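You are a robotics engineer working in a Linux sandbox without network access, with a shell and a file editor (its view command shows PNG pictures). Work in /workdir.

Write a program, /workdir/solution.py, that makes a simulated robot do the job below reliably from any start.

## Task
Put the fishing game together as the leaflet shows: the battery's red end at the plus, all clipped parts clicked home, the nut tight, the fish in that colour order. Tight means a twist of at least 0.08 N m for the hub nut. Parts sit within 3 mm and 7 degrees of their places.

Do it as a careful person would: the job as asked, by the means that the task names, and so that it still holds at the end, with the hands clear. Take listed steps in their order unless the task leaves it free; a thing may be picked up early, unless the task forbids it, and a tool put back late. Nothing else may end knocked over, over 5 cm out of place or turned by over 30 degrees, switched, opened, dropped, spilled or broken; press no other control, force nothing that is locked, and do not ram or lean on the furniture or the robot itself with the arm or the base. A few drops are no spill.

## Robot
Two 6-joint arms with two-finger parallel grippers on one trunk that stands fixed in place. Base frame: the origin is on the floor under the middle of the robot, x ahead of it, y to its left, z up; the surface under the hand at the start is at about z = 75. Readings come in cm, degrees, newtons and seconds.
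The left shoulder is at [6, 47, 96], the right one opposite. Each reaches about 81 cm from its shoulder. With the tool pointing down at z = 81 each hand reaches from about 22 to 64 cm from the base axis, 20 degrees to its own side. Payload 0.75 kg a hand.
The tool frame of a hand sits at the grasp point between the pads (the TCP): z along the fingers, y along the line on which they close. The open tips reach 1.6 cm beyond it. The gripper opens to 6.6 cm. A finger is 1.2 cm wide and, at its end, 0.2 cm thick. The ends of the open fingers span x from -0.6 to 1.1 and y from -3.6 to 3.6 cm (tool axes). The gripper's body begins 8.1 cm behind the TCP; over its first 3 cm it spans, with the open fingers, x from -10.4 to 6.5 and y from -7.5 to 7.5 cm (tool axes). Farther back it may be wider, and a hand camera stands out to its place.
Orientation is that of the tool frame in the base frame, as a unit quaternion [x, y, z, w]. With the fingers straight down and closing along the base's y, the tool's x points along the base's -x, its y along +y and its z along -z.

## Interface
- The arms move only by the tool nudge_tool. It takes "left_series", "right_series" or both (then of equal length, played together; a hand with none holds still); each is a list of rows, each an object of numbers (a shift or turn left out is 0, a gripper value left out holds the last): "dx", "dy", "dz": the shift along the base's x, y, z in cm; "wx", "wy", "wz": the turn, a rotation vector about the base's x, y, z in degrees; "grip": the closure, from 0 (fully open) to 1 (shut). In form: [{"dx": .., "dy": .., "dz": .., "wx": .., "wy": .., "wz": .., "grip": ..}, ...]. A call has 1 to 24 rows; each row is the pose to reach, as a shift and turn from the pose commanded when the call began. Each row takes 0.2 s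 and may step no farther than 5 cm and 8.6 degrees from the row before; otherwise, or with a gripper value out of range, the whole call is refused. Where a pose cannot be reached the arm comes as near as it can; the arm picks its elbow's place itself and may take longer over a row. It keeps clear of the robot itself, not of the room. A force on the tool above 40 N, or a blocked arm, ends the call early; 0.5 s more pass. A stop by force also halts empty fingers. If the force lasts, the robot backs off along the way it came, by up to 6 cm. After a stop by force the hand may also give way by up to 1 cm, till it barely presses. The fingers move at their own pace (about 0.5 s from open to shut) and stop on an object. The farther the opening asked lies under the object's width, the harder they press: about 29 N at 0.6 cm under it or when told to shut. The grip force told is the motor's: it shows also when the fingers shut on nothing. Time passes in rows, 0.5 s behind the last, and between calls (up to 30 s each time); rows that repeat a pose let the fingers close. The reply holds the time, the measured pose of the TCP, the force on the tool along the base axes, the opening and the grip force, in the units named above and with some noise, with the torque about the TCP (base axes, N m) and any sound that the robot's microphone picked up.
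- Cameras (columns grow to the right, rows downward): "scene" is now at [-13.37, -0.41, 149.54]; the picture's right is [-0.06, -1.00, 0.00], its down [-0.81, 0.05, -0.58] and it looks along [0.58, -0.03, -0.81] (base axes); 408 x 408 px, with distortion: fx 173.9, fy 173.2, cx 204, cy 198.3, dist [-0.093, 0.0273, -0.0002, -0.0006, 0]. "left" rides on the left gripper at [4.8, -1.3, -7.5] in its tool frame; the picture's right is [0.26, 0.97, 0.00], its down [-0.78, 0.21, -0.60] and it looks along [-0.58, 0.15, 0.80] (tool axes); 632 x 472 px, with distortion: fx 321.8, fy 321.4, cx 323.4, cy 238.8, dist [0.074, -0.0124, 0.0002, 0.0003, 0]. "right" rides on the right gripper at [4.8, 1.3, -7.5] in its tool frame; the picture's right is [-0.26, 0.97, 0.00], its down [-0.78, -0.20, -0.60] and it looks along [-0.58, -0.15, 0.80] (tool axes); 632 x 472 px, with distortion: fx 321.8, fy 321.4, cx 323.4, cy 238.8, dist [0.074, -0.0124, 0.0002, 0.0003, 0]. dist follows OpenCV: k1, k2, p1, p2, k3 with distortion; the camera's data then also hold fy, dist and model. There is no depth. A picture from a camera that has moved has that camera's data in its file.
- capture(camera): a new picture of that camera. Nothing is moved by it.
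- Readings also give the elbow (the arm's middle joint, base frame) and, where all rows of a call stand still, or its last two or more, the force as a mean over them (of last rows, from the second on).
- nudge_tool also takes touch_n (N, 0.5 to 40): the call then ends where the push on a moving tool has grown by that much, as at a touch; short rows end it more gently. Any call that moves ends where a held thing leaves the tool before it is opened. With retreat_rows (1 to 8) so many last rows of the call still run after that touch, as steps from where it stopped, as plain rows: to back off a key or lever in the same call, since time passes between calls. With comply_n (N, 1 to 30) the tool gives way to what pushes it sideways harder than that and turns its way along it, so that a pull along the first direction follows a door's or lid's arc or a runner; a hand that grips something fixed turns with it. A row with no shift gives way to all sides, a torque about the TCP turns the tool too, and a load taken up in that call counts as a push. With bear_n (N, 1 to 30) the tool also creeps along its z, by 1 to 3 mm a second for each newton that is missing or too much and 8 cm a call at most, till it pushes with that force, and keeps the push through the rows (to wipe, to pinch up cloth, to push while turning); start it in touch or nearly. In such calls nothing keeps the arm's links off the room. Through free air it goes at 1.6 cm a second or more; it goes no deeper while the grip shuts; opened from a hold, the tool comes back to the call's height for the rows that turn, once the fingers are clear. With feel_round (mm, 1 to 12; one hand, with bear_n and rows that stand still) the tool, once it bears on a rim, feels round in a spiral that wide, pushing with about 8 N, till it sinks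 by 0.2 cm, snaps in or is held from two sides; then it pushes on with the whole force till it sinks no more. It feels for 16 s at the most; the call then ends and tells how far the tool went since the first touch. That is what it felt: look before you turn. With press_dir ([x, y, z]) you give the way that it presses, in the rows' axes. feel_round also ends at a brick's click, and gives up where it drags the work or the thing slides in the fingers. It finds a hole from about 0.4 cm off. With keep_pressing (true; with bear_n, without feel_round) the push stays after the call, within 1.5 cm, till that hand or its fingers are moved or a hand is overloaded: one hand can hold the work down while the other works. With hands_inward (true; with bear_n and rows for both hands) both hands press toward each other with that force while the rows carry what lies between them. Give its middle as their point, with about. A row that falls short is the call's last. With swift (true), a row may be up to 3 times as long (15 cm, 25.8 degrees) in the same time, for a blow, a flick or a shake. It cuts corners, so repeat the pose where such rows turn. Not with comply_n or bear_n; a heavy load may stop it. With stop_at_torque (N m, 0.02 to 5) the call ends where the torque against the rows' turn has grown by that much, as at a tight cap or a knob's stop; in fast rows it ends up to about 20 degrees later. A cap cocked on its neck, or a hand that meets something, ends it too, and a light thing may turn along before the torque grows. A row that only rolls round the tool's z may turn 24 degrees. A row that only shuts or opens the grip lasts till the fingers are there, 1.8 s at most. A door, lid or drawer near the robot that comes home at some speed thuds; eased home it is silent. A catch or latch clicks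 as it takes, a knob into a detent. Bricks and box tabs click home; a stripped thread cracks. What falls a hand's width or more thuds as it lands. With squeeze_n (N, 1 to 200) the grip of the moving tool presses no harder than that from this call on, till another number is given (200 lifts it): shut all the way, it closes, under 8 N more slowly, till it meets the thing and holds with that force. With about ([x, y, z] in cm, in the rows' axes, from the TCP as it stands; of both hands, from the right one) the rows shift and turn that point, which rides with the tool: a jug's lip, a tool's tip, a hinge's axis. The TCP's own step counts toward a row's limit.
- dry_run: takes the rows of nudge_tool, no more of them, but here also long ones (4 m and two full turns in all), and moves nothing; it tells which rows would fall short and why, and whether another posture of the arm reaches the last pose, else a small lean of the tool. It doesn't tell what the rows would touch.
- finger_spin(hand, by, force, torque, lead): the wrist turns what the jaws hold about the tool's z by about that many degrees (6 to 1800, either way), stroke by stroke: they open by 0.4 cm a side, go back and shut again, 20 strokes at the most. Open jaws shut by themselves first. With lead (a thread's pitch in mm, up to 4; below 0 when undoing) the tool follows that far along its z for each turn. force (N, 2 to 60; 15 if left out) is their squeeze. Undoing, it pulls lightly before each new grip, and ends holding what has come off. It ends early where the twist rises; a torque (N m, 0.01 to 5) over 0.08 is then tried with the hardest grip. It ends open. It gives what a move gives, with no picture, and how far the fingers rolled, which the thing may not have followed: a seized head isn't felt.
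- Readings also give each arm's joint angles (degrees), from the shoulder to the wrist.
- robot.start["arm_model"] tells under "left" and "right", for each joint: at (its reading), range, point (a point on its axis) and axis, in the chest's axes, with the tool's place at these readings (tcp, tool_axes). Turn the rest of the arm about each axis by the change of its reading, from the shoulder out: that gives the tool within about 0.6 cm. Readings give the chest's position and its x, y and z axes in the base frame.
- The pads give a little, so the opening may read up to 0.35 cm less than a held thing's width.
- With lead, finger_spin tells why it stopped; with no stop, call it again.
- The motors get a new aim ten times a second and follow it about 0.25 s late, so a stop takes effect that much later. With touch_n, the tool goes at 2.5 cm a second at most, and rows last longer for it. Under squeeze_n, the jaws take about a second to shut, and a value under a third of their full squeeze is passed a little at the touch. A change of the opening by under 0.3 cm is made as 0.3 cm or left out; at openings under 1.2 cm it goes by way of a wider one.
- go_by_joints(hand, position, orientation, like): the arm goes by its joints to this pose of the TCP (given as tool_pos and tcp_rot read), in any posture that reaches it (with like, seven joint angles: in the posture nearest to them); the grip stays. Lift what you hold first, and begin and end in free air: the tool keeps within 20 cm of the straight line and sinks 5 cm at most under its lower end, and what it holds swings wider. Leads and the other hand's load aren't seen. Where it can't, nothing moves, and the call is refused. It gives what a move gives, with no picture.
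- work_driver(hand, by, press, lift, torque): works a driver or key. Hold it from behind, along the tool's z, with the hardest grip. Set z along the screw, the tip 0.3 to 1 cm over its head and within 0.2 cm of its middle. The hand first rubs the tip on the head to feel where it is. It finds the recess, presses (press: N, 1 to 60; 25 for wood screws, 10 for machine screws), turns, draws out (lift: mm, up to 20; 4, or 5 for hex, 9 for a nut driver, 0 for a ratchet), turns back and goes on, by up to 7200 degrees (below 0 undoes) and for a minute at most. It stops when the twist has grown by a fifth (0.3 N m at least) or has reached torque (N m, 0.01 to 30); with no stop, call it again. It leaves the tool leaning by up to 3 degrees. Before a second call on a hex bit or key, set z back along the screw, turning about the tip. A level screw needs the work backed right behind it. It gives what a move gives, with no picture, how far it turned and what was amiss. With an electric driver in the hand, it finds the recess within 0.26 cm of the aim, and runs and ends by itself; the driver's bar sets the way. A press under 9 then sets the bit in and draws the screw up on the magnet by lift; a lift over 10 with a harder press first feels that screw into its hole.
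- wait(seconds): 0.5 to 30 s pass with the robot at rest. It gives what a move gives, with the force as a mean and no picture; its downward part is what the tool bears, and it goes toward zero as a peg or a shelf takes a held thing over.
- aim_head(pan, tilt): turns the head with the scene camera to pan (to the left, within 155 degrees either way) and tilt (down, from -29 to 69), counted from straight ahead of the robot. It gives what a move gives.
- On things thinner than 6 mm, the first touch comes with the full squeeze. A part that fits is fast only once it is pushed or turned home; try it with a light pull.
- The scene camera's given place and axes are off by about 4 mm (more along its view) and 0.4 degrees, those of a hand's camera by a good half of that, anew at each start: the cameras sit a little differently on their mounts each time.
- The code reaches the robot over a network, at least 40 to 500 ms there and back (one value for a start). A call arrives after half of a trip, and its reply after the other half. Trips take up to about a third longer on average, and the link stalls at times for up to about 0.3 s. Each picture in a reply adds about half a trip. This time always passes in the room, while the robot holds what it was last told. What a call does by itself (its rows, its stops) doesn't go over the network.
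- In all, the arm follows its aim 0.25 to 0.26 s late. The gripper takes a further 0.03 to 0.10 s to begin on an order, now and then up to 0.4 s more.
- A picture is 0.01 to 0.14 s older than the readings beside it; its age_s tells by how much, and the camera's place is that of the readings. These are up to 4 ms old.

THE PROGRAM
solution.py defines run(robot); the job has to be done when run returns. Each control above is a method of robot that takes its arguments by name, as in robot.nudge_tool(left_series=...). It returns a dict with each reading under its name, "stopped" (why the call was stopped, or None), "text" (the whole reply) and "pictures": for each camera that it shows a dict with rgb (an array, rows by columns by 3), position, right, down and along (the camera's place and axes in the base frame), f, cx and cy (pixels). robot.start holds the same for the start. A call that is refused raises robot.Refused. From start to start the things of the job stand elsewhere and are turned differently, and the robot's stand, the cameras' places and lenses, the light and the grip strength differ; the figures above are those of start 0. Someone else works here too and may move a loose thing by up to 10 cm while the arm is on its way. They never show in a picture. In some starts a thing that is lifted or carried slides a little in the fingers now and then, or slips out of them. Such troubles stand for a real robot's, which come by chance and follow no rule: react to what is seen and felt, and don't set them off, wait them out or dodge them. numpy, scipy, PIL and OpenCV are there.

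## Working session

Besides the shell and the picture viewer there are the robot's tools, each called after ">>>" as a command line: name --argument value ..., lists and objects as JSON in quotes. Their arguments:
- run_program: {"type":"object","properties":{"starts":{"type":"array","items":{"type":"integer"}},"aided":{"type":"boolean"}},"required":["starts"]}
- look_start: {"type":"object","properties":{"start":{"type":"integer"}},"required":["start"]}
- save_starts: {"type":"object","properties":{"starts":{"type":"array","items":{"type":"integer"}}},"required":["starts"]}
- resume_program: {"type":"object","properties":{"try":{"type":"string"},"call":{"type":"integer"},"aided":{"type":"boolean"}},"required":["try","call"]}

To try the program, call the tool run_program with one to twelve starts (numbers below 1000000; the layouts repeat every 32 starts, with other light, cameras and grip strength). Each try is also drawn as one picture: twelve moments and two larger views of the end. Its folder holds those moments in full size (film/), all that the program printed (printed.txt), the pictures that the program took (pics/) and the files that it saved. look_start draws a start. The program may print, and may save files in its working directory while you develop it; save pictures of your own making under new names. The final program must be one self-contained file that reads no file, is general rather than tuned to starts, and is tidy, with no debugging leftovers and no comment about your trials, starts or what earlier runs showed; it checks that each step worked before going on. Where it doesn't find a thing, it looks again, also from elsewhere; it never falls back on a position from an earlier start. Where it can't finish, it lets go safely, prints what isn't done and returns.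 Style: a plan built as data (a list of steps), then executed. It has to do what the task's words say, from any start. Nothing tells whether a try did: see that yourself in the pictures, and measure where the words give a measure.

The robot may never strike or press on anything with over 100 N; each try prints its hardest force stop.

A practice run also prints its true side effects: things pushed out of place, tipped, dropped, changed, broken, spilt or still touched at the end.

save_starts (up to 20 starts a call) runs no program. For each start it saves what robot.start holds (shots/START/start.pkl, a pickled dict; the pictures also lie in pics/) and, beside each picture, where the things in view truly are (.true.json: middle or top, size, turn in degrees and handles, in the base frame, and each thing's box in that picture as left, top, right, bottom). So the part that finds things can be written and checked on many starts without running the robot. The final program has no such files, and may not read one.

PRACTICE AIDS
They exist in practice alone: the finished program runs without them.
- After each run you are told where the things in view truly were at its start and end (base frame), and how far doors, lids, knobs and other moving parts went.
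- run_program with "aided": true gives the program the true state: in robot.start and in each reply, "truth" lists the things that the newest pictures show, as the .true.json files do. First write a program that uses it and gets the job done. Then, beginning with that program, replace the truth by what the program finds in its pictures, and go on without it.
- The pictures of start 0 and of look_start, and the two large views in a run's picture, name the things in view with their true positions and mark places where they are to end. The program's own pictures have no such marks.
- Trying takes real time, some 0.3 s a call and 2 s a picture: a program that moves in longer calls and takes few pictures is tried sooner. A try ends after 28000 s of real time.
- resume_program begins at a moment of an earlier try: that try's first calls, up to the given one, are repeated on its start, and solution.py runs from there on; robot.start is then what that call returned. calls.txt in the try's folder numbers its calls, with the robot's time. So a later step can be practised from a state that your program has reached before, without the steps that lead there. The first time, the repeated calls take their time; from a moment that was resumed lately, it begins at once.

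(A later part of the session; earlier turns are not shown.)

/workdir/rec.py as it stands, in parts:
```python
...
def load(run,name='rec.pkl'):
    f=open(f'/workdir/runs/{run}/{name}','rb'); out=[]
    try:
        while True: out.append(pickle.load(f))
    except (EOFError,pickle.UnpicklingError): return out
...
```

```bash
cd /workdir && python3 - <<'EOF'
import rec,numpy as np
np.set_printoptions(precision=2,suppress=True,linewidth=200)
L=rec.load('036_start99')
for i,(n,k,r) in enumerate(L):
    if 283<r.get('time',0)<345:
        rows=k.get('right_series',[]); last=rows[-1] if rows else {}
        print(i,n[:5],r['time'],len(rows),np.array([last.get(x,0) for x in('dx','dy','dz')]),r.get('right_tool_pos',''),r.get('right_force',''),r.get('right_joint angles',''),r.get('right_width',''),[(t['centre'],t['tilt']) for t in r.get('truth') or [] if t['name']=='geared motor'])
EOF
```

```text
138 nudge 284.2 22 [ 0.34 -1.5  -1.37] [50.54, -19.9, 84.54] [2.2, 2.2, 1.0] [32.6, 47.2, 0.0, 57.8, -3.5, 83.4, -28.8] 3.0 [([50.3, -19.9, 79.7], 0)]
140 nudge 285.5 2 [-0.36  0.5  -1.95] [50.53, -20.01, 82.79] [2.5, 0.6, 2.2] [32.7, 48.1, 0.0, 59.5, -3.9, 80.7, -26.3] 3.0 [([50.3, -19.9, 79.7], 0)]
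141 nudge 288.1 9 [ 0.18  0.04 -1.89] [50.39, -19.73, 80.86] [-0.3, -0.4, 2.8] [32.7, 50.0, 0.0, 59.7, -3.2, 78.8, -26.2] 3.0 [([50.3, -19.9, 79.7], 0)]
142 nudge 289.4 1 [0.21 0.14 0.87] [50.35, -19.76, 80.79] [4.8, 2.5, 0.7] [32.7, 50.0, 0.0, 59.9, -3.2, 78.7, -26.2] 2.1 [([50.2, -19.9, 79.8], 0)]
143 nudge 290.3 1 [0. 0. 0.] [50.35, -19.76, 80.79] [4.8, 2.3, 0.3] [32.7, 50.0, 0.0, 60.0, -3.2, 78.7, -26.2] 2.1 [([50.2, -19.9, 79.8], 0)]
144 nudge 291.5 3 [ 0.35 -0.19  3.3 ] [50.28, -19.84, 83.28] [-1.0, 0.2, -4.8] [32.7, 47.8, 0.0, 59.1, -3.2, 81.7, -26.3] 2.1 [([50.2, -20.0, 82.2], 0)]
145 nudge 297.1 24 [ 5.37  2.82 -1.98] [55.92, -16.69, 82.46] [1.3, 1.1, 0.9] [29.0, 52.5, 0.0, 51.7, 7.1, 70.6, 109.4] 2.1 [([56.0, -16.7, 81.5], 1)]
146 nudge 298.4 2 [-0.04 -0.06 -1.43] [56.01, -16.59, 81.43] [-2.2, -1.1, 2.8] [28.8, 53.3, 0.0, 52.2, 7.8, 69.1, 114.0] 2.1 [([56.1, -16.6, 80.5], 2)]
148 nudge 299.7 2 [0.32 0.25 0.82] [56.05, -16.68, 80.59] [13.4, 8.0, -3.3] [28.1, 52.7, 0.0, 55.3, 10.1, 65.3, 113.1] 2.1 [([56.1, -16.6, 79.7], 4)]
149 nudge 300.8 2 [-0.31  0.17 -1.8 ] [56.2, -16.53, 80.52] [7.1, 3.9, 5.4] [28.0, 52.7, 0.0, 55.6, 10.6, 64.2, 112.9] 2.1 [([56.3, -16.5, 79.6], 5)]
150 nudge 302.0 3 [-0.04 -0.04 -0.39] [56.19, -16.54, 80.52] [-10.9, -6.0, 7.7] [28.0, 52.8, 0.0, 55.4, 10.6, 64.5, 112.8] 2.1 [([56.3, -16.5, 79.6], 5)]
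151 nudge 303.9 6 [-0.03 -0.03 -1.  ] [56.37, -16.46, 80.51] [-11.1, -6.6, 15.0] [28.0, 52.9, 0.0, 55.4, 10.8, 64.0, 112.5] 2.1 [([56.5, -16.4, 79.6], 5)]
152 nudge 305.1 3 [-0.11 -0.07  0.  ] [56.39, -16.45, 80.5] [4.0, 0.4, 13.7] [27.9, 52.9, 0.0, 55.4, 11.1, 63.9, 112.1] 2.1 [([56.5, -16.4, 79.6], 5)]
153 nudge 306.3 3 [-0.11 -0.07  0.  ] [56.37, -16.46, 80.51] [-7.2, -4.3, 11.9] [27.9, 52.9, 0.0, 55.3, 11.1, 64.1, 112.4] 2.1 [([56.5, -16.4, 79.6], 5)]
154 nudge 307.6 3 [-0.11 -0.07  0.  ] [56.37, -16.46, 80.51] [3.9, 0.9, 10.4] [27.9, 52.9, 0.0, 55.3, 11.1, 64.1, 112.4] 2.1 [([56.5, -16.4, 79.6], 5)]
155 nudge 308.9 3 [-0.11 -0.07  0.  ] [56.34, -16.5, 80.49] [-6.0, -3.7, 9.7] [27.9, 53.2, 0.0, 54.7, 10.9, 64.9, 112.5] 2.1 [([56.4, -16.4, 79.6], 5)]
156 nudge 310.1 3 [-0.11 -0.07  0.  ] [56.33, -16.5, 80.49] [9.4, 5.5, 11.3] [27.9, 53.1, 0.0, 54.8, 10.8, 64.8, 112.5] 2.1 [([56.4, -16.4, 79.6], 5)]
157 nudge 311.4 3 [-0.11 -0.07  0.  ] [55.82, -16.91, 79.73] [-3.2, -2.4, 6.3] [27.9, 53.8, 0.0, 54.8, 10.3, 66.0, 112.5] 2.1 [([55.9, -16.8, 78.8], 3)]
158 nudge 312.4 2 [0.98 0.85 4.01] [56.04, -16.86, 80.96] [4.9, 1.7, -4.2] [27.9, 52.2, 0.0, 55.6, 10.2, 65.6, 113.1] 2.1 [([56.1, -16.8, 80.1], 3)]
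160 nudge 313.6 1 [-0.55 -0.22 -2.55] [56.13, -16.81, 80.73] [1.6, -0.1, 2.8] [28.0, 52.3, 0.0, 55.8, 10.0, 64.8, 113.7] 2.1 [([56.3, -16.7, 79.8], 3)]
161 nudge 314.6 2 [ 0.28 -0.05 -0.21] [56.21, -16.62, 80.42] [-0.1, -0.5, 2.6] [28.0, 52.6, 0.0, 55.8, 10.3, 64.1, 113.2] 2.1 [([56.3, -16.6, 79.5], 3)]
162 nudge 315.6 2 [-0.03  0.   -0.35] [56.01, -16.72, 79.78] [-7.7, -4.2, 1.9] [28.0, 53.3, 0.0, 55.8, 10.4, 64.2, 113.2] 2.1 [([56.1, -16.7, 78.9], 3)]
163 nudge 316.9 3 [ 0.05  0.04 -0.73] [56.14, -16.6, 79.56] [-11.7, -7.1, 8.0] [28.0, 53.6, 0.0, 55.7, 10.5, 63.7, 113.2] 2.1 [([56.2, -16.6, 78.6], 3)]
164 nudge 318.6 5 [-1.27 -0.49 -2.53] [56.14, -16.64, 79.48] [-3.7, -4.2, 21.0] [28.0, 53.6, 0.0, 55.9, 10.6, 63.4, 113.4] 2.1 [([56.2, -16.6, 78.6], 5)]
165 nudge 320.6 7 [-0.31 -0.25 -1.14] [56.18, -16.64, 79.45] [-10.6, -6.7, 25.4] [28.0, 53.9, 0.0, 55.3, 10.6, 64.0, 113.0] 2.1 [([56.3, -16.6, 78.6], 5)]
166 nudge 323.1 9 [-0.43 -0.3  -0.1 ] [56.17, -16.67, 79.46] [1.2, -1.0, 22.9] [28.0, 53.7, 0.0, 55.6, 10.4, 63.6, 113.6] 2.1 [([56.3, -16.6, 78.6], 5)]
167 nudge 324.1 2 [2.26 1.06 4.86] [56.15, -16.7, 79.57] [-7.5, -4.9, -0.4] [28.0, 53.7, 0.0, 55.4, 10.4, 64.1, 113.7] 2.1 [([56.3, -16.6, 78.7], 5)]
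168 nudge 325.1 2 [0.06 0.4  2.94] [56.07, -16.62, 80.98] [-0.1, -0.5, -4.6] [28.2, 52.6, 0.0, 54.7, 10.0, 66.0, 114.1] 2.1 [([56.2, -16.5, 80.1], 5)]
170 nudge 326.3 1 [ 0.33 -0.37  0.16] [56.14, -16.49, 81.33] [-0.2, 0.7, -4.1] [28.2, 52.4, 0.0, 54.4, 10.2, 66.3, 113.0] 2.1 [([56.2, -16.4, 80.4], 5)]
171 nudge 327.3 2 [-0.53 -0.04 -2.22] [56.18, -16.51, 81.17] [-4.6, -1.9, 1.6] [28.2, 52.6, 0.0, 54.4, 10.1, 66.1, 113.2] 2.1 [([56.3, -16.5, 80.3], 5)]
172 nudge 328.4 2 [ 0.01 -0.   -0.37] [56.15, -16.56, 80.61] [-8.4, -4.5, 2.1] [28.2, 53.2, 0.0, 54.4, 10.0, 65.9, 113.3] 2.1 [([56.2, -16.5, 79.7], 5)]
173 nudge 329.6 3 [ 0.01  0.07 -0.77] [56.31, -16.46, 80.5] [-4.8, -2.8, 7.2] [28.2, 53.3, 0.0, 54.3, 10.1, 65.2, 113.2] 2.1 [([56.4, -16.4, 79.6], 5)]
174 nudge 330.9 3 [-0.11 -0.07 -0.  ] [56.35, -16.45, 80.49] [6.0, 1.7, 8.0] [28.1, 53.3, 0.0, 54.4, 10.5, 65.0, 112.7] 2.1 [([56.5, -16.4, 79.6], 6)]
175 nudge 332.1 3 [-0.11 -0.07 -0.  ] [56.22, -16.5, 80.45] [-9.8, -4.2, 4.3] [28.0, 53.3, 0.0, 54.5, 10.6, 65.3, 112.7] 2.1 [([56.3, -16.4, 79.6], 6)]
176 nudge 333.5 3 [-0.11 -0.07 -0.  ] [56.22, -16.52, 80.47] [-3.5, -2.4, 5.0] [28.0, 53.8, 0.0, 53.4, 10.4, 66.5, 112.7] 2.1 [([56.3, -16.5, 79.6], 5)]
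177 nudge 334.7 3 [-0.11 -0.07 -0.  ] [56.21, -16.52, 80.45] [9.9, 4.1, 6.9] [28.1, 53.5, 0.0, 54.0, 10.4, 65.9, 112.7] 2.1 [([56.3, -16.5, 79.6], 5)]
178 nudge 335.9 3 [-0.11 -0.07 -0.  ] [56.19, -16.55, 80.46] [6.1, 4.4, 5.1] [28.1, 53.5, 0.0, 54.1, 10.3, 65.9, 113.0] 2.1 [([56.3, -16.5, 79.6], 5)]
179 nudge 337.2 3 [-0.11 -0.07  0.  ] [55.7, -16.88, 79.94] [-3.8, -1.0, 1.3] [28.1, 53.9, 0.0, 54.1, 10.1, 67.2, 113.0] 2.1 [([55.8, -16.8, 79.0], 5)]
180 nudge 338.9 5 [-0.63 -0.43 -0.93] [55.4, -17.03, 79.8] [-1.9, -0.1, 6.3] [28.1, 51.6, 0.0, 59.0, 10.4, 62.8, 112.4] 2.1 [([55.5, -17.0, 78.9], 5)]
181 nudge 341.1 8 [-0.72 -0.76 -1.48] [55.21, -17.07, 79.68] [1.9, 2.1, 13.3] [28.1, 51.3, 0.0, 59.9, 10.6, 62.1, 112.1] 2.1 [([55.3, -17.0, 78.8], 2)]
182 nudge 343.5 9 [-0.76 -0.44 -1.26] [55.09, -17.46, 79.38] [-3.9, -1.8, 19.5] [27.9, 51.3, 0.0, 60.4, 10.4, 62.2, 112.7] 2.1 [([55.2, -17.1, 78.8], 1)]
183 nudge 344.4 1 [1.85 1.17 3.9 ] [55.1, -17.39, 79.54] [-9.7, -4.5, 0.1] [27.9, 51.3, 0.0, 60.0, 10.4, 62.7, 112.7] 2.1 [([55.2, -17.1, 78.9], 1)]
```

```bash
cd /workdir && cat dev_run.py && grep -n "MOTOR" -A12 src/b_shapes.py | head -60 && cat src/c_vision.py
```

```text
"""development wrapper: logs, overlays and the truth (never fed to the program)"""
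import os,sys,pickle,time,re,traceback
os.environ['OPENBLAS_NUM_THREADS']='1'
import rec,tools,lib
from lib import *
from tools import overlay,grid,OFFS,TRUE
NAME={v:k for k,v in TRUE.items()}
ORIG=dict(picture=lib.Arm.picture,sightings=lib.sightings,fetch=lib.Hands.fetch,refit=lib.Hands.refit)
def run(robot,body=None):
    s=int(re.search(r'start(\d+)',os.getcwd())[1]); lib.LOG=open('log.txt' if not isinstance(robot,rec.Replay) else 'relog.txt','w',buffering=1); robot=rec.Recorder(robot,'rec.pkl' if not isinstance(robot,rec.Replay) else '/dev/null'); ims=[]; labs=[]; S={'o':None}
    def truth(): return robot.last.get('truth') or []
    def org():
        for t in truth():
            if t['name']=='game base': S['o']=np.r_[t['centre'][:2],75]
        return S['o'] if S['o'] is not None else tools.origin(s) if s%32 in OFFS else np.zeros(3)
    def near(name,p):
        T=[(np.round(np.array(t['centre'])-org(),1),t.get('tilt')) for t in truth() if t['name']==NAME[name]]
        if not T: return ''
        c,t=min(T,key=lambda t:norm(t[0]-p)); return f'true {c.tolist()} t{t}'
    def debug(tag,*a):
        if tag in('refit','in hand'):
            v,bodies,part=a; ims.append(overlay(v,bodies,bodies[0][1][:3,3],max(3,bodies[0][0].radius*1.2),200)); labs.append(f'{len(ims)-1} {tag}')
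            return f'#{len(ims)-1} '+near(part.kind.name,bodies[0][1][:3,3])
        if tag=='closer':
            one,V=a
            for v in V: ims.append(overlay(v,[],one.place,max(3,one.kind.span),200)); labs.append(f'{len(ims)-1} closer')
        if tag=='stock':
            for p in a[0].parts:
                if not p.placed and (p.score<.45 or p.kind.name in FICKLE or abs(p.where[2,2])<.99 and p.kind.name not in('rod','battery')): print('  stock',p.kind.name,p.place.round(2),round(angle_between(p.where[:3,2],Z)/DEG),round(p.score,2),file=lib.LOG)
            print('  missing',[k.name for k in a[0].missing()],file=lib.LOG)
        if tag=='stopped': traceback.print_exc(file=lib.LOG)
        if tag=='end' and a[0]:
            print('END',robot.time,file=lib.LOG)
    F=open('snap.pkl','wb'); J={}
    def vs(V): return [(v.n,v.where,np.array(v.tint),cv2.imencode('.png',v.open)[1]) for v in V]
    def ps(P): return [(p.kind.name,p.where,p.placed,p.clicked,p.score) for p in P]
    def snap(tag,**k): pickle.dump(dict(tag=tag,n=robot.n,time=robot.time,o=org(),**k),F); F.flush()
    O=ORIG
    def picture(self):
        v=O['picture'](self); v.n=getattr(robot._r,'n',robot.n) if isinstance(robot._r,rec.Replay) else robot.n; return v
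    def sight(wanted,views,low,high,fixed,known,*a):
        snap('sight',wanted=[k.name for k in wanted],views=vs(views),low=low,high=high,known=ps(known)); return O['sightings'](wanted,views,low,high,fixed,known,*a)
    def fetch(self,part,goal,*a):
        snap('fetch',part=self.parts.index(part),goal=goal,parts=ps(self.parts),arms=[(a.errors,a.stand,a.angles) for a in self.arms]); return O['fetch'](self,part,goal,*a)
    def refit(self,part,views,*a):
        snap('refit',part=self.parts.index(part),parts=ps(self.parts),views=vs(views),args=a); return O['refit'](self,part,views,*a)
    lib.Arm.picture,lib.sightings,lib.Hands.fetch,lib.Hands.refit=picture,sight,fetch,refit
    lib.DEBUG=debug; np.set_printoptions(precision=3,suppress=True,linewidth=200)
    try: (body or lib.run)(robot)
    except BaseException: traceback.print_exc(file=lib.LOG); raise
    finally:
        for k in range(0,len(ims),48): grid(ims[k:k+48],f'shots{k//48}.png',8,labels=labs[k:k+48])
85:MOTOR = Shape([
86-    box((-1.09, 1.09), (-.37, 2), (-1.35, .44), CREAM),
87-    rounded_box((-.97, -1.97, -1.33), (.97, -.37, .3), .33, STEEL),
88-    lathe([(.44, .16), (1.35, .16)], STEEL, (0, 1.44, 0), sides=12),
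89-])
90-COG = Shape([
91-    lathe([(-.6, 1.1), (.02, 1.1)], ORANGE), lathe([(.02, .58), (.57, .58)], ORANGE),
92-    *[tooth_pair(k * 22.5 * DEG) for k in range(8)], disc(.21, .57, HOLLOW), disc(.21, -.596, HOLLOW),
93-], spacing=.1)
94-NUT = Shape([
95-    lathe([(-.37, 1.27), (.71, 1.27)], WHITE), lathe([(-.7, .78), (-.37, .78)], WHITE),
96-    disc(.32, .71, HOLLOW), disc(.32, -.696, HOLLOW),
97-], spacing=.1)
# ---------------------------------------------------------------- pictures

# Per paint: log(R/G) and log(B/G) at its palest and at its deepest, their scatter, and its range of log brightness.
PAINTS = np.array([
    (.13, -.27, .25, -.5, .045, 3.6, 5.4), (-.22, .24, -.56, .5, .06, 3.4, 5.3), (.02, -.5, .12, -1.05, .07, 3.9, 5.5),
    (.7, -.05, 1.15, -.25, .17, 3.5, 5.2), (.1, -.7, .26, -1.65, .07, 3.6, 5.4), (.01, -.01, .1, -.16, .04, 4.1, 5.6),
    (.38, -.35, .72, -1.05, .07, 3.5, 5.3), (-.3, -.3, -.72, -.62, .08, 3.4, 5.3), (-.17, -.33, -.36, -.7, .07, 4, 5.4),
    (-.5, .07, -.92, .08, .07, 3.6, 5.3), (0, 0, .1, -.18, .045, 3.8, 5.6), (-.08, .08, .12, -.22, .05, 3.6, 5.6),
    (-.04, .04, .06, -.08, .06, 2.5, 4.7), (.05, 0, .6, 0, .1, 3.3, 5.5), (-1, .1, .6, -.8, .5, 2, 4.6),
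    (.06, -.26, .3, -.85, .04, 3, 5.5)], np.float32)
Outline = namedtuple('Outline', 'points pixels across paints weights')


def colour_features(rgb):
    logs = np.log(np.asarray(rgb, np.float32) + 8)
    return np.stack([logs[..., 0] - logs[..., 1], logs[..., 2] - logs[..., 1], logs.mean(-1)], -1)


def likeness(features, paint, tolerance=5, any_light=False):
    """From 1 for the very colour of a paint down to 0. any_light: it may lie in deep shade or be bleached by glare."""
    red, blue, light = np.moveaxis(features, -1, 0)
    pale_red, pale_blue, deep_red, deep_blue, scatter, darkest, lightest = np.moveaxis(PAINTS[paint], -1, 0)
    if any_light:
        unbleached = np.clip((5.4 - light) / .6, 0, 1)
        pale_red, pale_blue, darkest, lightest = pale_red * unbleached, pale_blue * unbleached, darkest - .8, 5.6
    red, blue, deep_red, deep_blue = red - pale_red, blue - pale_blue, deep_red - pale_red, deep_blue - pale_blue
    depth = ((red * deep_red + blue * deep_blue) / (deep_red ** 2 + deep_blue ** 2)).clip(0, 1)
    variance = scatter ** 2 + 6 * np.exp(-2 * light)
    distance = ((red - depth * deep_red) ** 2 + (blue - depth * deep_blue) ** 2) / variance
    distance += ((light - light.clip(darkest, lightest)) / .25) ** 2
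    return 1 / (1 + (distance / tolerance) ** 2)


def unlike_wood(features):
    return (1 - likeness(features, WOOD, 2.5)) * (1 - likeness(features, TABLE, 2.5))


@lru_cache(maxsize=3)
def straightening(fx, fy, cx, cy, dist, size):
    matrix = np.array([[fx, 0, cx], [0, fy, cy], [0, 0, 1]])
    return cv2.initUndistortRectifyMap(matrix, np.array(dist), None, matrix, size, cv2.CV_32FC2)[0]


def camera_pose(shot):
    return pose(shot['position'], Rotation.from_matrix(np.c_[shot['right'], shot['down'], shot['along']]).as_matrix())


class View:
    """A picture without distortion, and the pose of its camera."""

    def __init__(self, shot, where, tint=0):
        self.where, self.tint = where, tint
        self.focal = np.array([shot['f'], shot.get('fy', shot['f'])])
        self.centre = np.array([shot['cx'], shot['cy']])
        self.size = shot['rgb'].shape[1::-1]
        lookup = straightening(*self.focal, *self.centre, tuple(shot.get('dist', [0] * 5)), self.size)
        self.image = cv2.remap(np.ascontiguousarray(shot['rgb']), lookup, None, cv2.INTER_CUBIC)
        self.open = np.zeros(shot['rgb'].shape[:2], np.uint8)
        self.open[3:-3, 3:-3] = 1
        self.open = cv2.remap(self.open, lookup, None, cv2.INTER_NEAREST)

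    def project(self, points):
        local = (points - self.where[:3, 3]) @ self.where[:3, :3]
        return local[..., :2] / np.maximum(local[..., 2:], .3) * self.focal + self.centre

    def rays(self, pixels):
        return unit(np.c_[(pixels - self.centre) / self.focal, np.ones(len(pixels))]) @ self.where[:3, :3].T

    def shows(self, pixels):
        column, row = np.clip(pixels + .5, 0, np.subtract(self.size, 1)).astype(int).T
        return (self.open[row, column] > 0).T

    def colours(self, pixels):
        grid = pixels.reshape(len(pixels), -1, 2).astype(np.float32)
        return cv2.remap(self.image, grid, None, cv2.INTER_LINEAR).reshape(*pixels.shape[:-1], 3).astype(np.float32)

    def features(self, rgb):
        return colour_features(rgb) - self.tint

    def outline(self, shape, where, others=(), most=260):
        """Where edges of the shape should show, and which paints lie on their two sides."""
        eye = self.where[:3, 3]
        facing = np.einsum('nki,ni->nk', shape.normals, (eye - where[:3, 3]) @ where[:3, :3] - shape.points) > 0
        chosen = np.flatnonzero((facing[:, 0] != facing[:, 1]) | (facing[:, 0] & shape.creased))
        points = carry(where, shape.points[chosen])
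        pixels = self.project(points)
        along = self.project(points + shape.tangents[chosen] @ where[:3, :3].T * .01) - pixels
        keep = np.flatnonzero(self.shows(pixels))
        keep = keep[np.linspace(0, len(keep) - 1, min(len(keep), most)).astype(int)]
        points, pixels, along = points[keep], pixels[keep], along[keep]
        across = unit(along[:, ::-1] * [1, -1])
        probes = np.concatenate([pixels - 1.5 * across, pixels + 1.5 * across, pixels])
        depth, paint, normal = cast([(shape, where), *others], eye, self.rays(probes))
        depth, paint, normal = np.minimum(depth, 1e3).reshape(3, -1), paint.reshape(3, -1), normal.reshape(3, -1, 3)
        distance = norm(points - eye)
        marked = (paint[0] != paint[1]) | ((normal[0] * normal[1]).sum(1) < .8) | (abs(depth[0] - depth[1]) > 1)
        keep = marked & (depth[2] > distance - .06) & (paint[:2].max(0) >= 0)
        weights = np.minimum(norm(along) * distance / self.focal[0] * 100, 1)
        return Outline(points[keep], pixels[keep], across[keep], paint[:2, keep].T, weights[keep])

    def search(self, outline, reach):
        """Offsets of the edges found across each outline point, and how well each one suits its paints."""
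        steps = np.arange(-reach - 3, reach + 4)
        line = outline.pixels[:, None] + steps[:, None] * outline.across[:, None]
        aside = 1.3 * outline.across[:, None, ::-1] * [1, -1]
        rgb = (self.colours(line - aside) + self.colours(line) + self.colours(line + aside)) / 3
        change = norm(rgb[:, 4:-1] - rgb[:, 2:-3]), norm(rgb[:, 3:-2] - rgb[:, 1:-4]), norm(rgb[:, 5:] - rgb[:, 3:-2])
        middle, before, after = change
        offsets = steps[3:-2] + (after - before) / np.maximum(2 * (2 * middle - before - after), 1e-3)
        contrast = (middle / (4 + .07 * rgb[:, 3:-2].mean(-1))) ** 2
        features = self.features(rgb)
        sides = features[:, 1:-4], features[:, 5:]
        first, second = outline.paints[:, :1], outline.paints[:, 1:]
        suits = 1
        for side, paint, other in ((sides[0], first, second), (sides[1], second, first)):
            own, foreign = likeness(side, paint, 12, True), likeness(side, other)
            suits = suits * np.where(paint < 0, 1 - .7 * foreign, .03 + .97 * own)
        peak = (middle > before) & (middle >= after) & self.shows(line[:, 3:-2])
        return offsets, peak * suits * contrast / (2 + contrast)

    def slopes(self, outline, pivot):
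        """Pixels that each edge moves per shift and turn (about a point) of the shape."""
        local = (outline.points - self.where[:3, 3]) @ self.where[:3, :3]
        flat = outline.across * self.focal / local[:, 2:]
        pull = np.c_[flat, -(flat * local[:, :2]).sum(1) / local[:, 2]] @ self.where[:3, :3].T
        return np.c_[pull, np.cross(outline.points - pivot, pull)]


Fit = namedtuple('Fit', 'where score firmness')


def fit_pose(shape, start, views, spread, reaches, others=(), most=260):
    """Draw the shape's edges onto those in the views. spread: how far it may stray, as a 6 x 6 covariance."""
    where, stiffness = start, np.linalg.inv(spread)
    for reach in reaches:
        seen = [(view, outline) for view in views for outline in [view.outline(shape, where, others, most)]
                if len(outline.points)]
        if not seen:
            return Fit(where, 0., np.zeros((6, 6)))
        slopes = np.concatenate([view.slopes(outline, where[:3, 3]) for view, outline in seen])
        weights = np.concatenate([outline.weights for _, outline in seen])
        offsets, evidence = map(np.concatenate, zip(*[view.search(outline, reach) for view, outline in seen]))
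        home = np.r_[start[:3, 3] - where[:3, 3], turn_vector(start[:3, :3] @ where[:3, :3].T)]
        step = np.zeros(6)
        for blur in np.geomspace(reach / 2, max(reach / 6, .8), 5):
            pull = evidence * np.exp(-.5 * ((offsets - (slopes @ step)[:, None]) / blur) ** 2)
            total = pull.sum(1) + 1e-9
            weighted = slopes.T * (weights * total / (total + .1) / blur ** 2 / 4)
            firmness, found = weighted @ slopes, (pull * offsets).sum(1) / total
            step = np.linalg.solve(firmness + stiffness, weighted @ found + stiffness @ home)
        where = shifted(spun(where, step[3:]), step[:3])
    return Fit(where, float(pull.max(1) @ weights / (weights.sum() + 5)), firmness)


def leeway(shift, angle):
    """The covariance of a pose that may be off by these shifts and these turns in degrees."""
    return np.diag(np.r_[np.broadcast_to(shift, 3), np.broadcast_to(angle, 3) * DEG] ** 2)
```

```bash
cd /workdir && cat tools.py | head -80; cat rec.py; sed -n 1,146p src/b_shapes.py
```

```text
import os
os.environ.setdefault('OPENBLAS_NUM_THREADS','1')
import pickle,sys,time
import lib
from lib import *
from mont import grid,plot
np.set_printoptions(precision=3,suppress=True,linewidth=170)
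def overlay(view,bodies,centre=None,half=None,out=400,others=(),most=2000,gamma=.65,rot=True):
    if centre is None: A=np.array([[1.,0,0],[0,1,0]]); size=view.size
    else:
        u=view.project(np.array(centre,float)); d=norm(np.array(centre)-view.where[:3,3]); s=out/(2*half*view.focal[0]/d); A=np.array([[s,0,out/2-s*u[0]],[0,s,out/2-s*u[1]]]); size=(out,out)
    im=cv2.warpAffine(view.image,A,size,flags=cv2.INTER_CUBIC); im=(im/255.)**gamma; im=np.ascontiguousarray((im/max(np.percentile(im,99.5),.3)).clip(0,1)*255).astype(np.uint8)
    for shape,where in bodies:
        o=view.outline(shape,where,others,most)
        for p in o.pixels@A[:,:2].T+A[:,2]: cv2.circle(im,(int(round(p[0])),int(round(p[1]))),0 if centre is None else 1,(255,0,255),-1)
    return im
def oldviews(idx=None):
    import kin
    V=pickle.load(open('/workdir/v/VB.pkl','rb')); MK=cv2.imread('/workdir/v/mask.png',0); MK={'left':MK[:,:632],'right':MK[:,632:]}; out=[]
    for h,p,C in (V if idx is None else [V[i] for i in idx]):
        v=View(p,C); v.open&=(cv2.remap(MK[h],straightening(*v.focal,*v.centre,tuple(p['dist']),v.size),None,0)>0).astype(np.uint8); v.hand=h; out.append(v)
    return out
def fit_shape(builder,p0,items,sig=.1,iters=4,reach=3,free=None,pose_sig=(.3,5)):
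    """items: list of [pose, views]; refines the parameters and the poses together"""
    from scipy.spatial import cKDTree
    p0=np.array(p0,float); p=p0.copy(); n=len(p); free=range(n) if free is None else free
    for it in range(iters):
        H=np.eye(n)/sig**2; g=(p0-p)/sig**2; res=[]
        for item in items:
            S=builder(p,*item[2:]); alt={k:builder(p+.02*np.eye(n)[k],*item[2:]) for k in free}
            item[0]=fit_pose(S,item[0],item[1],leeway(*pose_sig),(reach+2,reach,reach),most=600).where; J=[];r=[];w=[]
            for v in item[1]:
                o=v.outline(S,item[0],(),900)
                if len(o.points)<5: continue
                off,ev=v.search(o,reach); pull=ev*np.exp(-.5*(off/(reach/2))**2); k=pull.argmax(1); i=np.arange(len(k)); Jp=np.zeros((len(k),n))
                key=lambda q:np.c_[q.points*10,np.abs(q.across)*3]
                for j,A in alt.items():
                    a=v.outline(A,item[0],(),5000); d,m=cKDTree(key(a)).query(key(o)); dd=((a.pixels[m]-o.pixels)*a.across[m]).sum(1)*np.sign((a.across[m]*o.across).sum(1))/.02
                    Jp[:,j]=np.where((d<2)&(abs(dd)<1.6*v.focal[0]/norm(o.points-v.where[:3,3])),dd,0)
                J.append(np.c_[Jp,v.slopes(o,item[0][:3,3])]); r.append(off[i,k]); w.append(pull[i,k]*o.weights)
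            J,r,w=map(np.concatenate,(J,r,w)); A=(J.T*w)@J; b=(J.T*w)@r; A[n:,n:]+=np.linalg.inv(leeway(*pose_sig)); K=A[:n,n:]@np.linalg.inv(A[n:,n:])
            H+=A[:n,:n]-K@A[n:,:n]; g+=b[:n]-K@b[n:]; res.append(np.sqrt((w*r*r).sum()/w.sum()))
        p+=np.linalg.solve(H,g)
    print('p',p,'\n sd',np.sqrt(np.diag(np.linalg.inv(H))),'rms',np.round(res,2)); return p
OFFS={0:(0,0),11:(0,0),12:(0,0),1:(0,15),13:(0,15),2:(10,0),3:(15,-5),4:(10,5),7:(10,5),5:(5,10),6:(0,5),8:(10,10),17:(10,10),9:(5,5),14:(5,5),16:(5,5),19:(5,5),21:(5,5),10:(-5,0),15:(0,-5),18:(-5,10),20:(0,10)}
def origin(s): return np.array([41.3+OFFS[s%32][0],-5+OFFS[s%32][1],75])
def survey(s):
    b,T,scene=pickle.load(open(f'/workdir/v/S{s}.pkl','rb'))
    for v in b.views: v.image=cv2.imdecode(v.image,1); v.open=cv2.imdecode(v.open,0)
    b.fixed=[(BOARD,np.eye(4)),(BASE,np.eye(4)),(FITTINGS,np.eye(4))]
    for t in T: t['p']=np.array(t['centre'])-origin(s)
    if not hasattr(b.arms[0],'tint'):
        for a in b.arms: a.tint=np.zeros(3,np.float32)
        for v in b.views: v.tint=v.arm.tint
        for a in b.arms: b.find_tint(a,[v for v in b.views if v.arm is a])
    return b,T,scene
SURVEYS=[1,2,4,5,7,8,10,13,15,16,18,20]
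def ortho(views,x,y,z,hx,hy,res=.04,ruler=1):
    """median top view; image up = +x, left = +y"""
    xs=np.arange(x+hx,x-hx,-res); ys=np.arange(y+hy,y-hy,-res); out=[]
    for i in range(0,len(xs),40):
        P=np.stack(np.meshgrid(xs[i:i+40],ys,[z],indexing='ij'),-1)[:,:,0]; S=[np.full(P.shape,999,np.int16)]
        for v in views:
            u=v.project(P); m=v.shows(u)&(((P-v.where[:3,3])@v.where[:3,2])>3)
            if not m.any(): continue
            c=v.colours(u).astype(np.int16); c[~m]=999; S.append(c)
        S=np.sort(np.array(S),0); n=(S<999).sum(0); out.append(np.take_along_axis(S,(n//2)[None],0)[0])
    im=np.ascontiguousarray(np.concatenate(out).clip(0,255).astype(np.uint8))
    for a in np.arange(np.ceil((x-hx)/ruler)*ruler,x+hx,ruler):
        r=int(round((x+hx-a)/res)); cv2.line(im,(0,r),(6,r),(255,0,255)); cv2.putText(im,f'{a:g}',(8,r+3),0,.3,(255,0,255))
        for b_ in np.arange(np.ceil((y-hy)/ruler)*ruler,y+hy,ruler): cv2.circle(im,(int(round((y+hy-b_)/res)),r),0,(255,0,255))
    for a in np.arange(np.ceil((y-hy)/ruler)*ruler,y+hy,ruler):
        c=int(round((y+hy-a)/res)); cv2.line(im,(c,0),(c,6),(255,0,255)); cv2.putText(im,f'{a:g}',(c-8,16),0,.3,(255,0,255))
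    return im
TRUE={'pond turntable':'turntable','game battery':'battery','geared motor':'motor','drive cog':'cog','motor housing':'housing','hub nut':'nut','fishing rod':'rod','red fish':'red fish','yellow fish':'yellow fish','white fish':'white fish'}
def true_parts(b,T,search=True):
    """parts from the truth; tilted ones get their orientation by trying many against the views"""
    out=[]
    for t in T:
        if t['name'] not in TRUE: continue
"""development only: record and replay the robot's replies"""
import pickle,cv2,numpy as np,time,copy
def pack(r):
    r=dict(r)
    if r.get('pictures'): r['pictures']={c:{**p,'rgb':cv2.imencode('.png',np.ascontiguousarray(p['rgb']),[cv2.IMWRITE_PNG_COMPRESSION,1])[1]} for c,p in r['pictures'].items()}
    return r
def unpack(r):
    r=dict(r)
    if r.get('pictures'): r['pictures']={c:{**p,'rgb':cv2.imdecode(p['rgb'],1)} for c,p in r['pictures'].items()}
    return r
class Recorder:
    def __init__(s,robot,name='rec.pkl'):
        s._r=robot; s.start=robot.start; s.Refused=robot.Refused; s._f=open(name,'wb'); s.n=0; s.last=robot.start; s.truth={}; s.time=0; s._put('start',{},robot.start)
    def _put(s,n,k,r):
        pickle.dump((n,k,pack(r)),s._f); s._f.flush(); s.time=r.get('time',s.time)
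    def __getattr__(s,n):
        def f(**k):
            r=getattr(s._r,n)(**k); s.n+=1; s._put(n,k,r); s.last=r; return r
        return f
def load(run,name='rec.pkl'):
    f=open(f'/workdir/runs/{run}/{name}','rb'); out=[]
    try:
        while True: out.append(pickle.load(f))
    except (EOFError,pickle.UnpicklingError): return out
class End(BaseException): pass
class Replay:
    class Refused(Exception): pass
    def __init__(s,run): s.L=load(run); s.start=unpack(s.L[0][2]); s.n=0; s.time=0
    def __getattr__(s,n):
        def f(**k):
            s.n+=1
            while s.n<len(s.L) and s.L[s.n][0]!=n and n=='capture': s.n+=1
            if s.n>=len(s.L): raise End
            if s.L[s.n][0]!=n: s.n-=1; return s.last
            r=unpack(s.L[s.n][2]); s.time=r.get('time',s.time)
            if n!='capture': s.last=r
            return r
        return f
# ---------------------------------------------------------------- the things, in cm
# The work frame has its origin on the table under the middle of the blue base, x away from the robot and z up.

WOOD, BLUE, LABEL, RED, YELLOW, WHITE, ORANGE, GREEN, LIME, TEAL, CREAM, STEEL, BLACK, MOUTH, HOLLOW, TABLE = range(16)
BOARD_TOP, BAY_FLOOR, BASE_TOP, TABLE_EDGE = 1.4, 2.05, 3.4, -18
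SPINDLE = np.array([0, 3.8, 0])
POND_HOLES = 6 * heading((np.arange(9) * 40 - 90) * DEG)


def rounded_box(low, high, radius, paint):
    ball = ring_points([(radius * np.sin(a), radius * np.cos(a)) for a in np.arange(-90, 91, 30) * DEG], sides=12)
    inner = itertools.product(*zip(np.add(low, radius), np.subtract(high, radius)))
    return Solid(np.concatenate([ball + corner for corner in inner]).round(6), paint)


def block(x, y, half_x, half_y, zs, paint):
    return box((x - half_x, x + half_x), (y - half_y, y + half_y), zs, paint)


def base_wing(side):
    arc = 3 * heading(np.linspace(0, 90, 9) * DEG)[:, :2] + [7.37, 10.47]
    outline = np.r_[arc, arc * [1, -1], [[2.69, 13.47], [2.69, -13.47]]]
    return Solid([(side * x, y, z) for x, y in outline for z in (BOARD_TOP, BASE_TOP)], BLUE)


def rod_clips(x):
    for y, inner, outer, floor in ((-8.7, .65, .92, 4.0), (-4.3, .65, .92, 4.0), (5.8, .31, .55, 4.3)):
        yield block(x, y, inner, .3, (BASE_TOP, floor), BLUE)
        for side in (-1, 1):
            yield box((x + side * inner, x + side * outer), (y - .3, y + .3), (BASE_TOP, 4.9), BLUE)


BASE = Shape([
    base_wing(1), base_wing(-1),
    box((-2.69, 2.69), (-4.47, 13.47), (BOARD_TOP, BASE_TOP), BLUE),
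    box((-2.69, 2.69), (-13.47, -12.8), (BOARD_TOP, BASE_TOP), BLUE),
    box((-2.69, 2.69), (-12.8, -4.47), (BOARD_TOP, BAY_FLOOR), BLUE),
    box((-6.99, -3.98), (-12.51, -5.5), (3.45, 3.46), LABEL),
    block(1.08, -11, .56, .5, (BAY_FLOOR - .01, BAY_FLOOR + .004), RED),
], spacing=.25)
FITTINGS = Shape([
    lathe([(BASE_TOP, 1.4), (3.5, 1.4)], BLUE, SPINDLE),
    lathe([(3.5, .39), (6.3, .39)], BLUE, SPINDLE),
    lathe([(6.3, .3), (7.6, .3)], STEEL, SPINDLE),
    *rod_clips(-9.2), *rod_clips(9.2),
    *[block(x, y, .25, .25, (BAY_FLOOR, 3.7), BLUE) for x in (-2.42, 2.42) for y in (-5.2, -12.55)],
    *[block(x, y, .2, .15, (BAY_FLOOR, 3.1), BLUE) for x in (-1.9, 1.9) for y in (-10.1, -11.9)],
    *[block(0, y, 1.35, .1, (BAY_FLOOR, 2.4), BLUE) for y in (-4.65, -8.95)],
    *[block(x, y, .1, .4, (BAY_FLOOR, 2.4), BLUE) for x in (-1.25, 1.25) for y in (-5.15, -8.45)],
    block(5.5, -9.3, .5, 1.1, (BASE_TOP, 3.42), BLACK), block(5.5, -8.7, .35, .35, (BASE_TOP, 3.9), WHITE),
])
BOARD = Shape([
    box((-15.3, 13.7), (-35.5, 35.5), (0, BOARD_TOP), WOOD), box((TABLE_EDGE, 42), (-62, 62), (-3, 0), TABLE),
    *[block(x, y, .55, 1, (BOARD_TOP, 2.4), WOOD) for x in (-11, 11) for y in (-8.5, 8.5)],
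    *[block(0, y, 1, .55, (BOARD_TOP, 2.4), WOOD) for y in (-14.1, 14.1)],
    box((.5, 12.7), (-31.9, -17.3), (BOARD_TOP, 2.2), WOOD),
    *[block(x, y, .9, .25, (BOARD_TOP, 2.5), WOOD) for x in (-10, -13.6) for y in (-18.3, -28.2, -32.5)],
    *[block(x, 25, .25, 1, (BOARD_TOP, 2.6), WOOD) for x in (-8.3, -11.85)],
    lathe([(BOARD_TOP, .34), (2.55, .34)], WOOD, (4, 25.5, 0), sides=12),
], spacing=.5)

# Room kept free for the leaflet, for the toys behind the board and for the switch.
CLUTTER = Shape([
    Solid([(x, y, z) for x, z in ((15.5, 0), (23, 26), (42, 26), (42, 0)) for y in (16.5, 62)], WHITE),
    box((15, 30), (-13, 1), (0, 9), GREEN), lathe([(0, 4.6), (2, 4.6), (3.3, 3.6)], HOLLOW, (22.9, -19.8, 0)),
    box((29, 42), (-55, 17), (0, 11), HOLLOW), block(5.5, -9.1, .8, 1.4, (0, 4.3), HOLLOW),
], spacing=5)
PLATFORM = Shape([box((-30, 18.5), (-75, 75), (79, 83.4), BLACK)], spacing=10)


def fish_shape(paint):
    return Shape([
        lathe([(-.45, .87), (0, 1.22), (.69, 1.29), (1.2, 1.26), (1.78, 1.17)], paint),
        lathe([(-1.7, .74), (-1.55, .88), (-.45, .88)], paint),
        disc(.55, 1.78, MOUTH),
    ])


def tooth_pair(angle):
    corners = [(a * radius, b * half, z) for radius, half in ((1.31, .05), (1.07, .155))
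               for a, b, z in itertools.product((-1, 1), (-1, 1), (-.6, .02))]
    return Solid(corners @ turn(Z * angle), ORANGE)


MOTOR = Shape([
    box((-1.09, 1.09), (-.37, 2), (-1.35, .44), CREAM),
    rounded_box((-.97, -1.97, -1.33), (.97, -.37, .3), .33, STEEL),
    lathe([(.44, .16), (1.35, .16)], STEEL, (0, 1.44, 0), sides=12),
])
COG = Shape([
    lathe([(-.6, 1.1), (.02, 1.1)], ORANGE), lathe([(.02, .58), (.57, .58)], ORANGE),
    *[tooth_pair(k * 22.5 * DEG) for k in range(8)], disc(.21, .57, HOLLOW), disc(.21, -.596, HOLLOW),
], spacing=.1)
NUT = Shape([
    lathe([(-.37, 1.27), (.71, 1.27)], WHITE), lathe([(-.7, .78), (-.37, .78)], WHITE),
    disc(.32, .71, HOLLOW), disc(.32, -.696, HOLLOW),
], spacing=.1)
BATTERY = Shape([lathe([(-2.45, .7), (.97, .7)], BLACK), lathe([(.97, .7), (2.32, .7)], RED)])
ROD = Shape([
    lathe([(-8.6, .6), (-2.4, .6)], ORANGE), lathe([(-2.4, .24), (7.6, .24)], ORANGE, sides=16),
    lathe([(4.1, .25), (5.7, .25)], WHITE, sides=16), lathe([(7.6, .44), (8.6, .44)], STEEL, sides=16),
], spacing=.2)
HOUSING = Shape([
    box((-2.93, 2.93), (-4.26, 4.26), (.8, 1), GREEN), box((-2.93, 2.93), (-4.26, -4.06), (-1, 1), GREEN),
    *[block(x, 0, .1, 4.26, (-1, 1), GREEN) for x in (-2.83, 2.83)],
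    *[disc(radius, 1.11, LIME, (x, y, 0)) for x, y, radius in ((.8, 1.98, 1.28), (-1.1, -.83, 1.09), (1.2, -2.62, .9))],
], spacing=.2)
TURNTABLE = Shape([
    lathe([(-.28, 7.72), (.17, 7.72)], TEAL, sides=72), lathe([(-1.4, 7.89), (-.28, 7.89)], TEAL, sides=72),
    lathe([(.17, 1.58), (1.4, 1.58)], TEAL), disc(.42, 1.4, HOLLOW),
    *[disc(.98, .17, HOLLOW, hole) for hole in POND_HOLES],
], spacing=.25)


# A finger in the tool frame, by its sections: z, from x, to x, and its two faces beyond half the opening.
FINGER = np.array([(1.6, -.15, .85, 0, .15), (-4.05, -2.15, 2.06, .5, 2.5), (-5.2, -2.6, 2.8, .5, 2.6),
                   (-7.5, -2.6, 2.8, .3, 2.6)])
PAD = np.array([.35, 0, 1.3])
WIDEST = 6.6


def finger_section(z, opening):
    x0, x1, inner, outer = (np.interp(-z, -FINGER[:, 0], column) for column in FINGER.T[1:])
    return (x0, x1), (opening / 2 + inner, opening / 2 + outer)


def lattice(xs, ys, zs, spacing):
    """Points on the faces of a box."""
    axes = [np.linspace(min(v), max(v), int(np.ceil(np.ptp(v) / spacing)) + 1) for v in (xs, ys, zs)]
    points = np.stack(np.meshgrid(*axes), -1).reshape(-1, 3)
    spread = np.ptp(points, axis=0) > 0
    return points[(((points == points.min(0)) | (points == points.max(0))) & spread).any(1)]


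@lru_cache(maxsize=None)
def hand_points(opening):
    """Points on the fingertips, on the rest of the fingers and on the hand behind them."""
    def fingers(heights, spacing):
        points = np.concatenate([lattice(*finger_section(z, opening), [z], spacing) for z in heights])
        return np.r_[points, points * [1, -1, 1]]
    body = [lattice((-2.4, 2.2), (-7.5, 7.5), (-7.5, -10), 2.5), lattice((3, 6.4), (-2.3, 2.3), (-7.4, -9), 2.4),
            lattice((-10.4, -3), (-2.2, 2.2), (-10, -14.5), 2.5), lattice((-3, 3), (-3, 3), (-12, -24), 3)]
    return (fingers((1.6, 1.3, .9, .4, -.2), .45), fingers((-1, -1.9, -2.9, -4, -5.2, -6.4), 1.3),
            np.concatenate(body))
```

```bash
cd /workdir && python3 - <<'EOF'
import cv2,numpy as np
def tile(run,k):
    im=cv2.imread(f'runs/{run}/shots{k//48}.png'); k%=48; w=im.shape[1]//8; return cv2.resize(im[(k//8)*w:(k//8+1)*w,(k%8)*w:(k%8+1)*w],(330,330),interpolation=cv2.INTER_CUBIC)
T=[tile('036_start99',k) for k in (17,18,19,20)]+[tile('036_start98',k) for k in (26,27,28,29)]+[tile('036_start117',k) for k in (20,21,22,23)]
cv2.imwrite('v/tmp.png',np.vstack([np.hstack(T[i:i+4]) for i in (0,4,8)]))
EOF
grep -n "motor" -A0 runs/036_start117/log.txt | head -5; sed -n 22,40p runs/036_start117/log.txt | cut -c1-220; sed -n 26,37p runs/036_start98/log.txt | cut -c1-220
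```

```text
2:closer nut [-13.9  17.5   2.1] 0.48 3 [('motor', [-13.7, 17.7, 3.5], 0.17), ('nut', [-13.9, 17.5, 2.2], 0.75)]
3:closer motor [-13.3 -12.3   2.5] 0.44 3 [('motor', [-13.3, -12.3, 2.6], 0.57)]
--
5:  stock motor [-13.28 -12.3    2.56] 88 0.57
--
leg motor right cost 0.0 12.6 tilt 2 (array([-13. ,  -3. ,   2.5]), array([-1.,  0.,  0.]))
  refit motor 0.67 0.67 0.88 [ 0.01  0.04 -0.03] [-13.27 -12.26   2.53] 2 #14 true [-13.3, -12.3, 2.5] t90
  at part [-0.11 -0.06  0.06] width 3.9
  in hand 0.66 0.58 [ 0.03 -0.01  0.05  0.44 -1.17  0.06] base 0.64 [-0.01  0.04] [-12.99  -3.03   4.85] #15 true [-13.0, -3.0, 4.9] t89
  refit motor 0.56 0.55 0.87 [-0.04 -0.   -0.  ] [-12.88  -2.95   2.49] 2 #16 true [-12.9, -2.9, 2.5] t90
leg motor right cost 2.6 5.9 tilt 49 (array([ -6. , -10. ,   4.8]), array([0., 0., 1.]))
  refit motor 0.68 0.68 0.81 [ 0.11 -0.    0.  ] [-12.77  -2.95   2.49] 1 #17 true [-12.9, -2.9, 2.5] t90
  at part [-0.01  0.07  0.03] width 3.86
  in hand 0.63 0.59 [-0.02 -0.02 -0.04 -0.15 -1.47  0.41] base 0.64 [0.04 0.02] [-5.98 -9.94  7.2 ] #18 true [-6.1, -10.0, 7.3] t2
  refit motor 0.64 0.64 0.89 [ 0.05 -0.02 -0.03] [-5.93 -9.99  4.78] 1 #19 true [-6.0, -10.0, 4.7] t0
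leg motor right cost 0.0 0.1 tilt 1 None
  refit motor 0.66 0.66 0.92 [-0.05 -0.   -0.02] [-5.99 -9.99  4.76] 1 #20 true [-6.0, -10.0, 4.7] t0
  at part [ 0.02 -0.02 -0.1 ] width 2.07
  in hand 0.41 0.52 [ -0.59  -0.06   0.34  -0.35 -12.32  -1.59] base 0.63 [-0.02  0.02] [-0.1  -7.28  5.41] #21 true [-0.1, -6.8, 5.7] t1
  TAP [0. 0.] rim 0.33 (0.09 0.08 0.60) (0.14 0.06 0.62) (0.14 0.06 0.62) (0.01 -0.02 0.57) (0.01 -0.02 0.56) (-0.15 -0.01 0.57) (-0.19 -0.01 0.56) (-0.16 -0.03 0.55) [1.4, -1.7, 10.1]
  in hand 0.4 0.39 [-0.03  0.01  0.09 -0.46 -0.61  0.57] base 0.57 [0.03 0.08] [-0.1  -6.91  5.14] #22 true [0.0, -6.5, 5.6] t13
  TAP [-0.05  0.  ] rim 0.33 (0.02 0.02 0.50) (0.06 0.02 0.49) (0.05 0.00 0.51) (0.05 0.01 0.51) (0.05 -0.00 0.50) (-0.36 -0.03 0.47) [-8.0, -7.7, 4.9]
  in hand 0.48 0.45 [ 0.11  0.05  0.15  0.6  -5.6   1.17] base 0.57 [-0.    0.01] [ 0.03 -6.63  5.35] #23 true [0.1, -6.3, 5.8] t14
  TAP [-0.07  0.  ] rim 0.33 (0.12 -0.02 0.27) [2.8, 2.1, 5.6]
  in hand 0.55 0.55 [ 0.08  0.    0.03 -0.35 -1.17  0.11] base 0.67 [-0.01 -0.02] [-5.17 -3.15  6.48] #21 true [-5.2, -3.2, 6.6] t90
  refit motor 0.63 0.64 0.9 [ 0.07 -0.05  0.01] [-4.83 -2.99  4.5 ] 1 #22 true [-4.9, -3.1, 4.5] t90
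leg motor right cost 1.8 6.8 tilt 41 (array([-13. , -12. ,   2.7]), array([0., 0., 1.]))
  refit motor 0.53 0.52 0.72 [ 0.05 -0.01  0.01] [-4.78 -2.99  4.51] 0 #23 true [-4.9, -3.1, 4.5] t90
  at part [0.04 0.05 0.11] width 3.89
  in hand 0.72 0.72 [-0.07 -0.01  0.01  0.4   1.72  0.29] base 0.63 [0.05 0.03] [-13.1  -12.     5.01] #24 true [-13.3, -12.0, 5.1] t1
  refit motor 0.74 0.74 0.91 [-0.02  0.01 -0.02] [-13.   -12.09   2.73] 1 #25 true [-13.1, -12.1, 2.7] t0
leg motor right cost 0.0 0.0 tilt 1 None
  refit motor 0.77 0.77 0.89 [-0.02  0.03 -0.01] [-13.02 -12.06   2.72] 0 #26 true [-13.1, -12.1, 2.7] t0
  at part [ 0.   -0.12 -0.07] width 2.09
  in hand 0.41 0.47 [ -0.74   0.01   0.7   -3.08 -12.38  -1.19] base 0.55 [0.03 0.07] [-0.01 -7.56  4.95] #27 true [-0.1, -7.0, 5.6] t1
  TAP [0. 0.] rim 0.33 (0.02 0.03 0.21) [-7.7, -5.3, 5.6]
```

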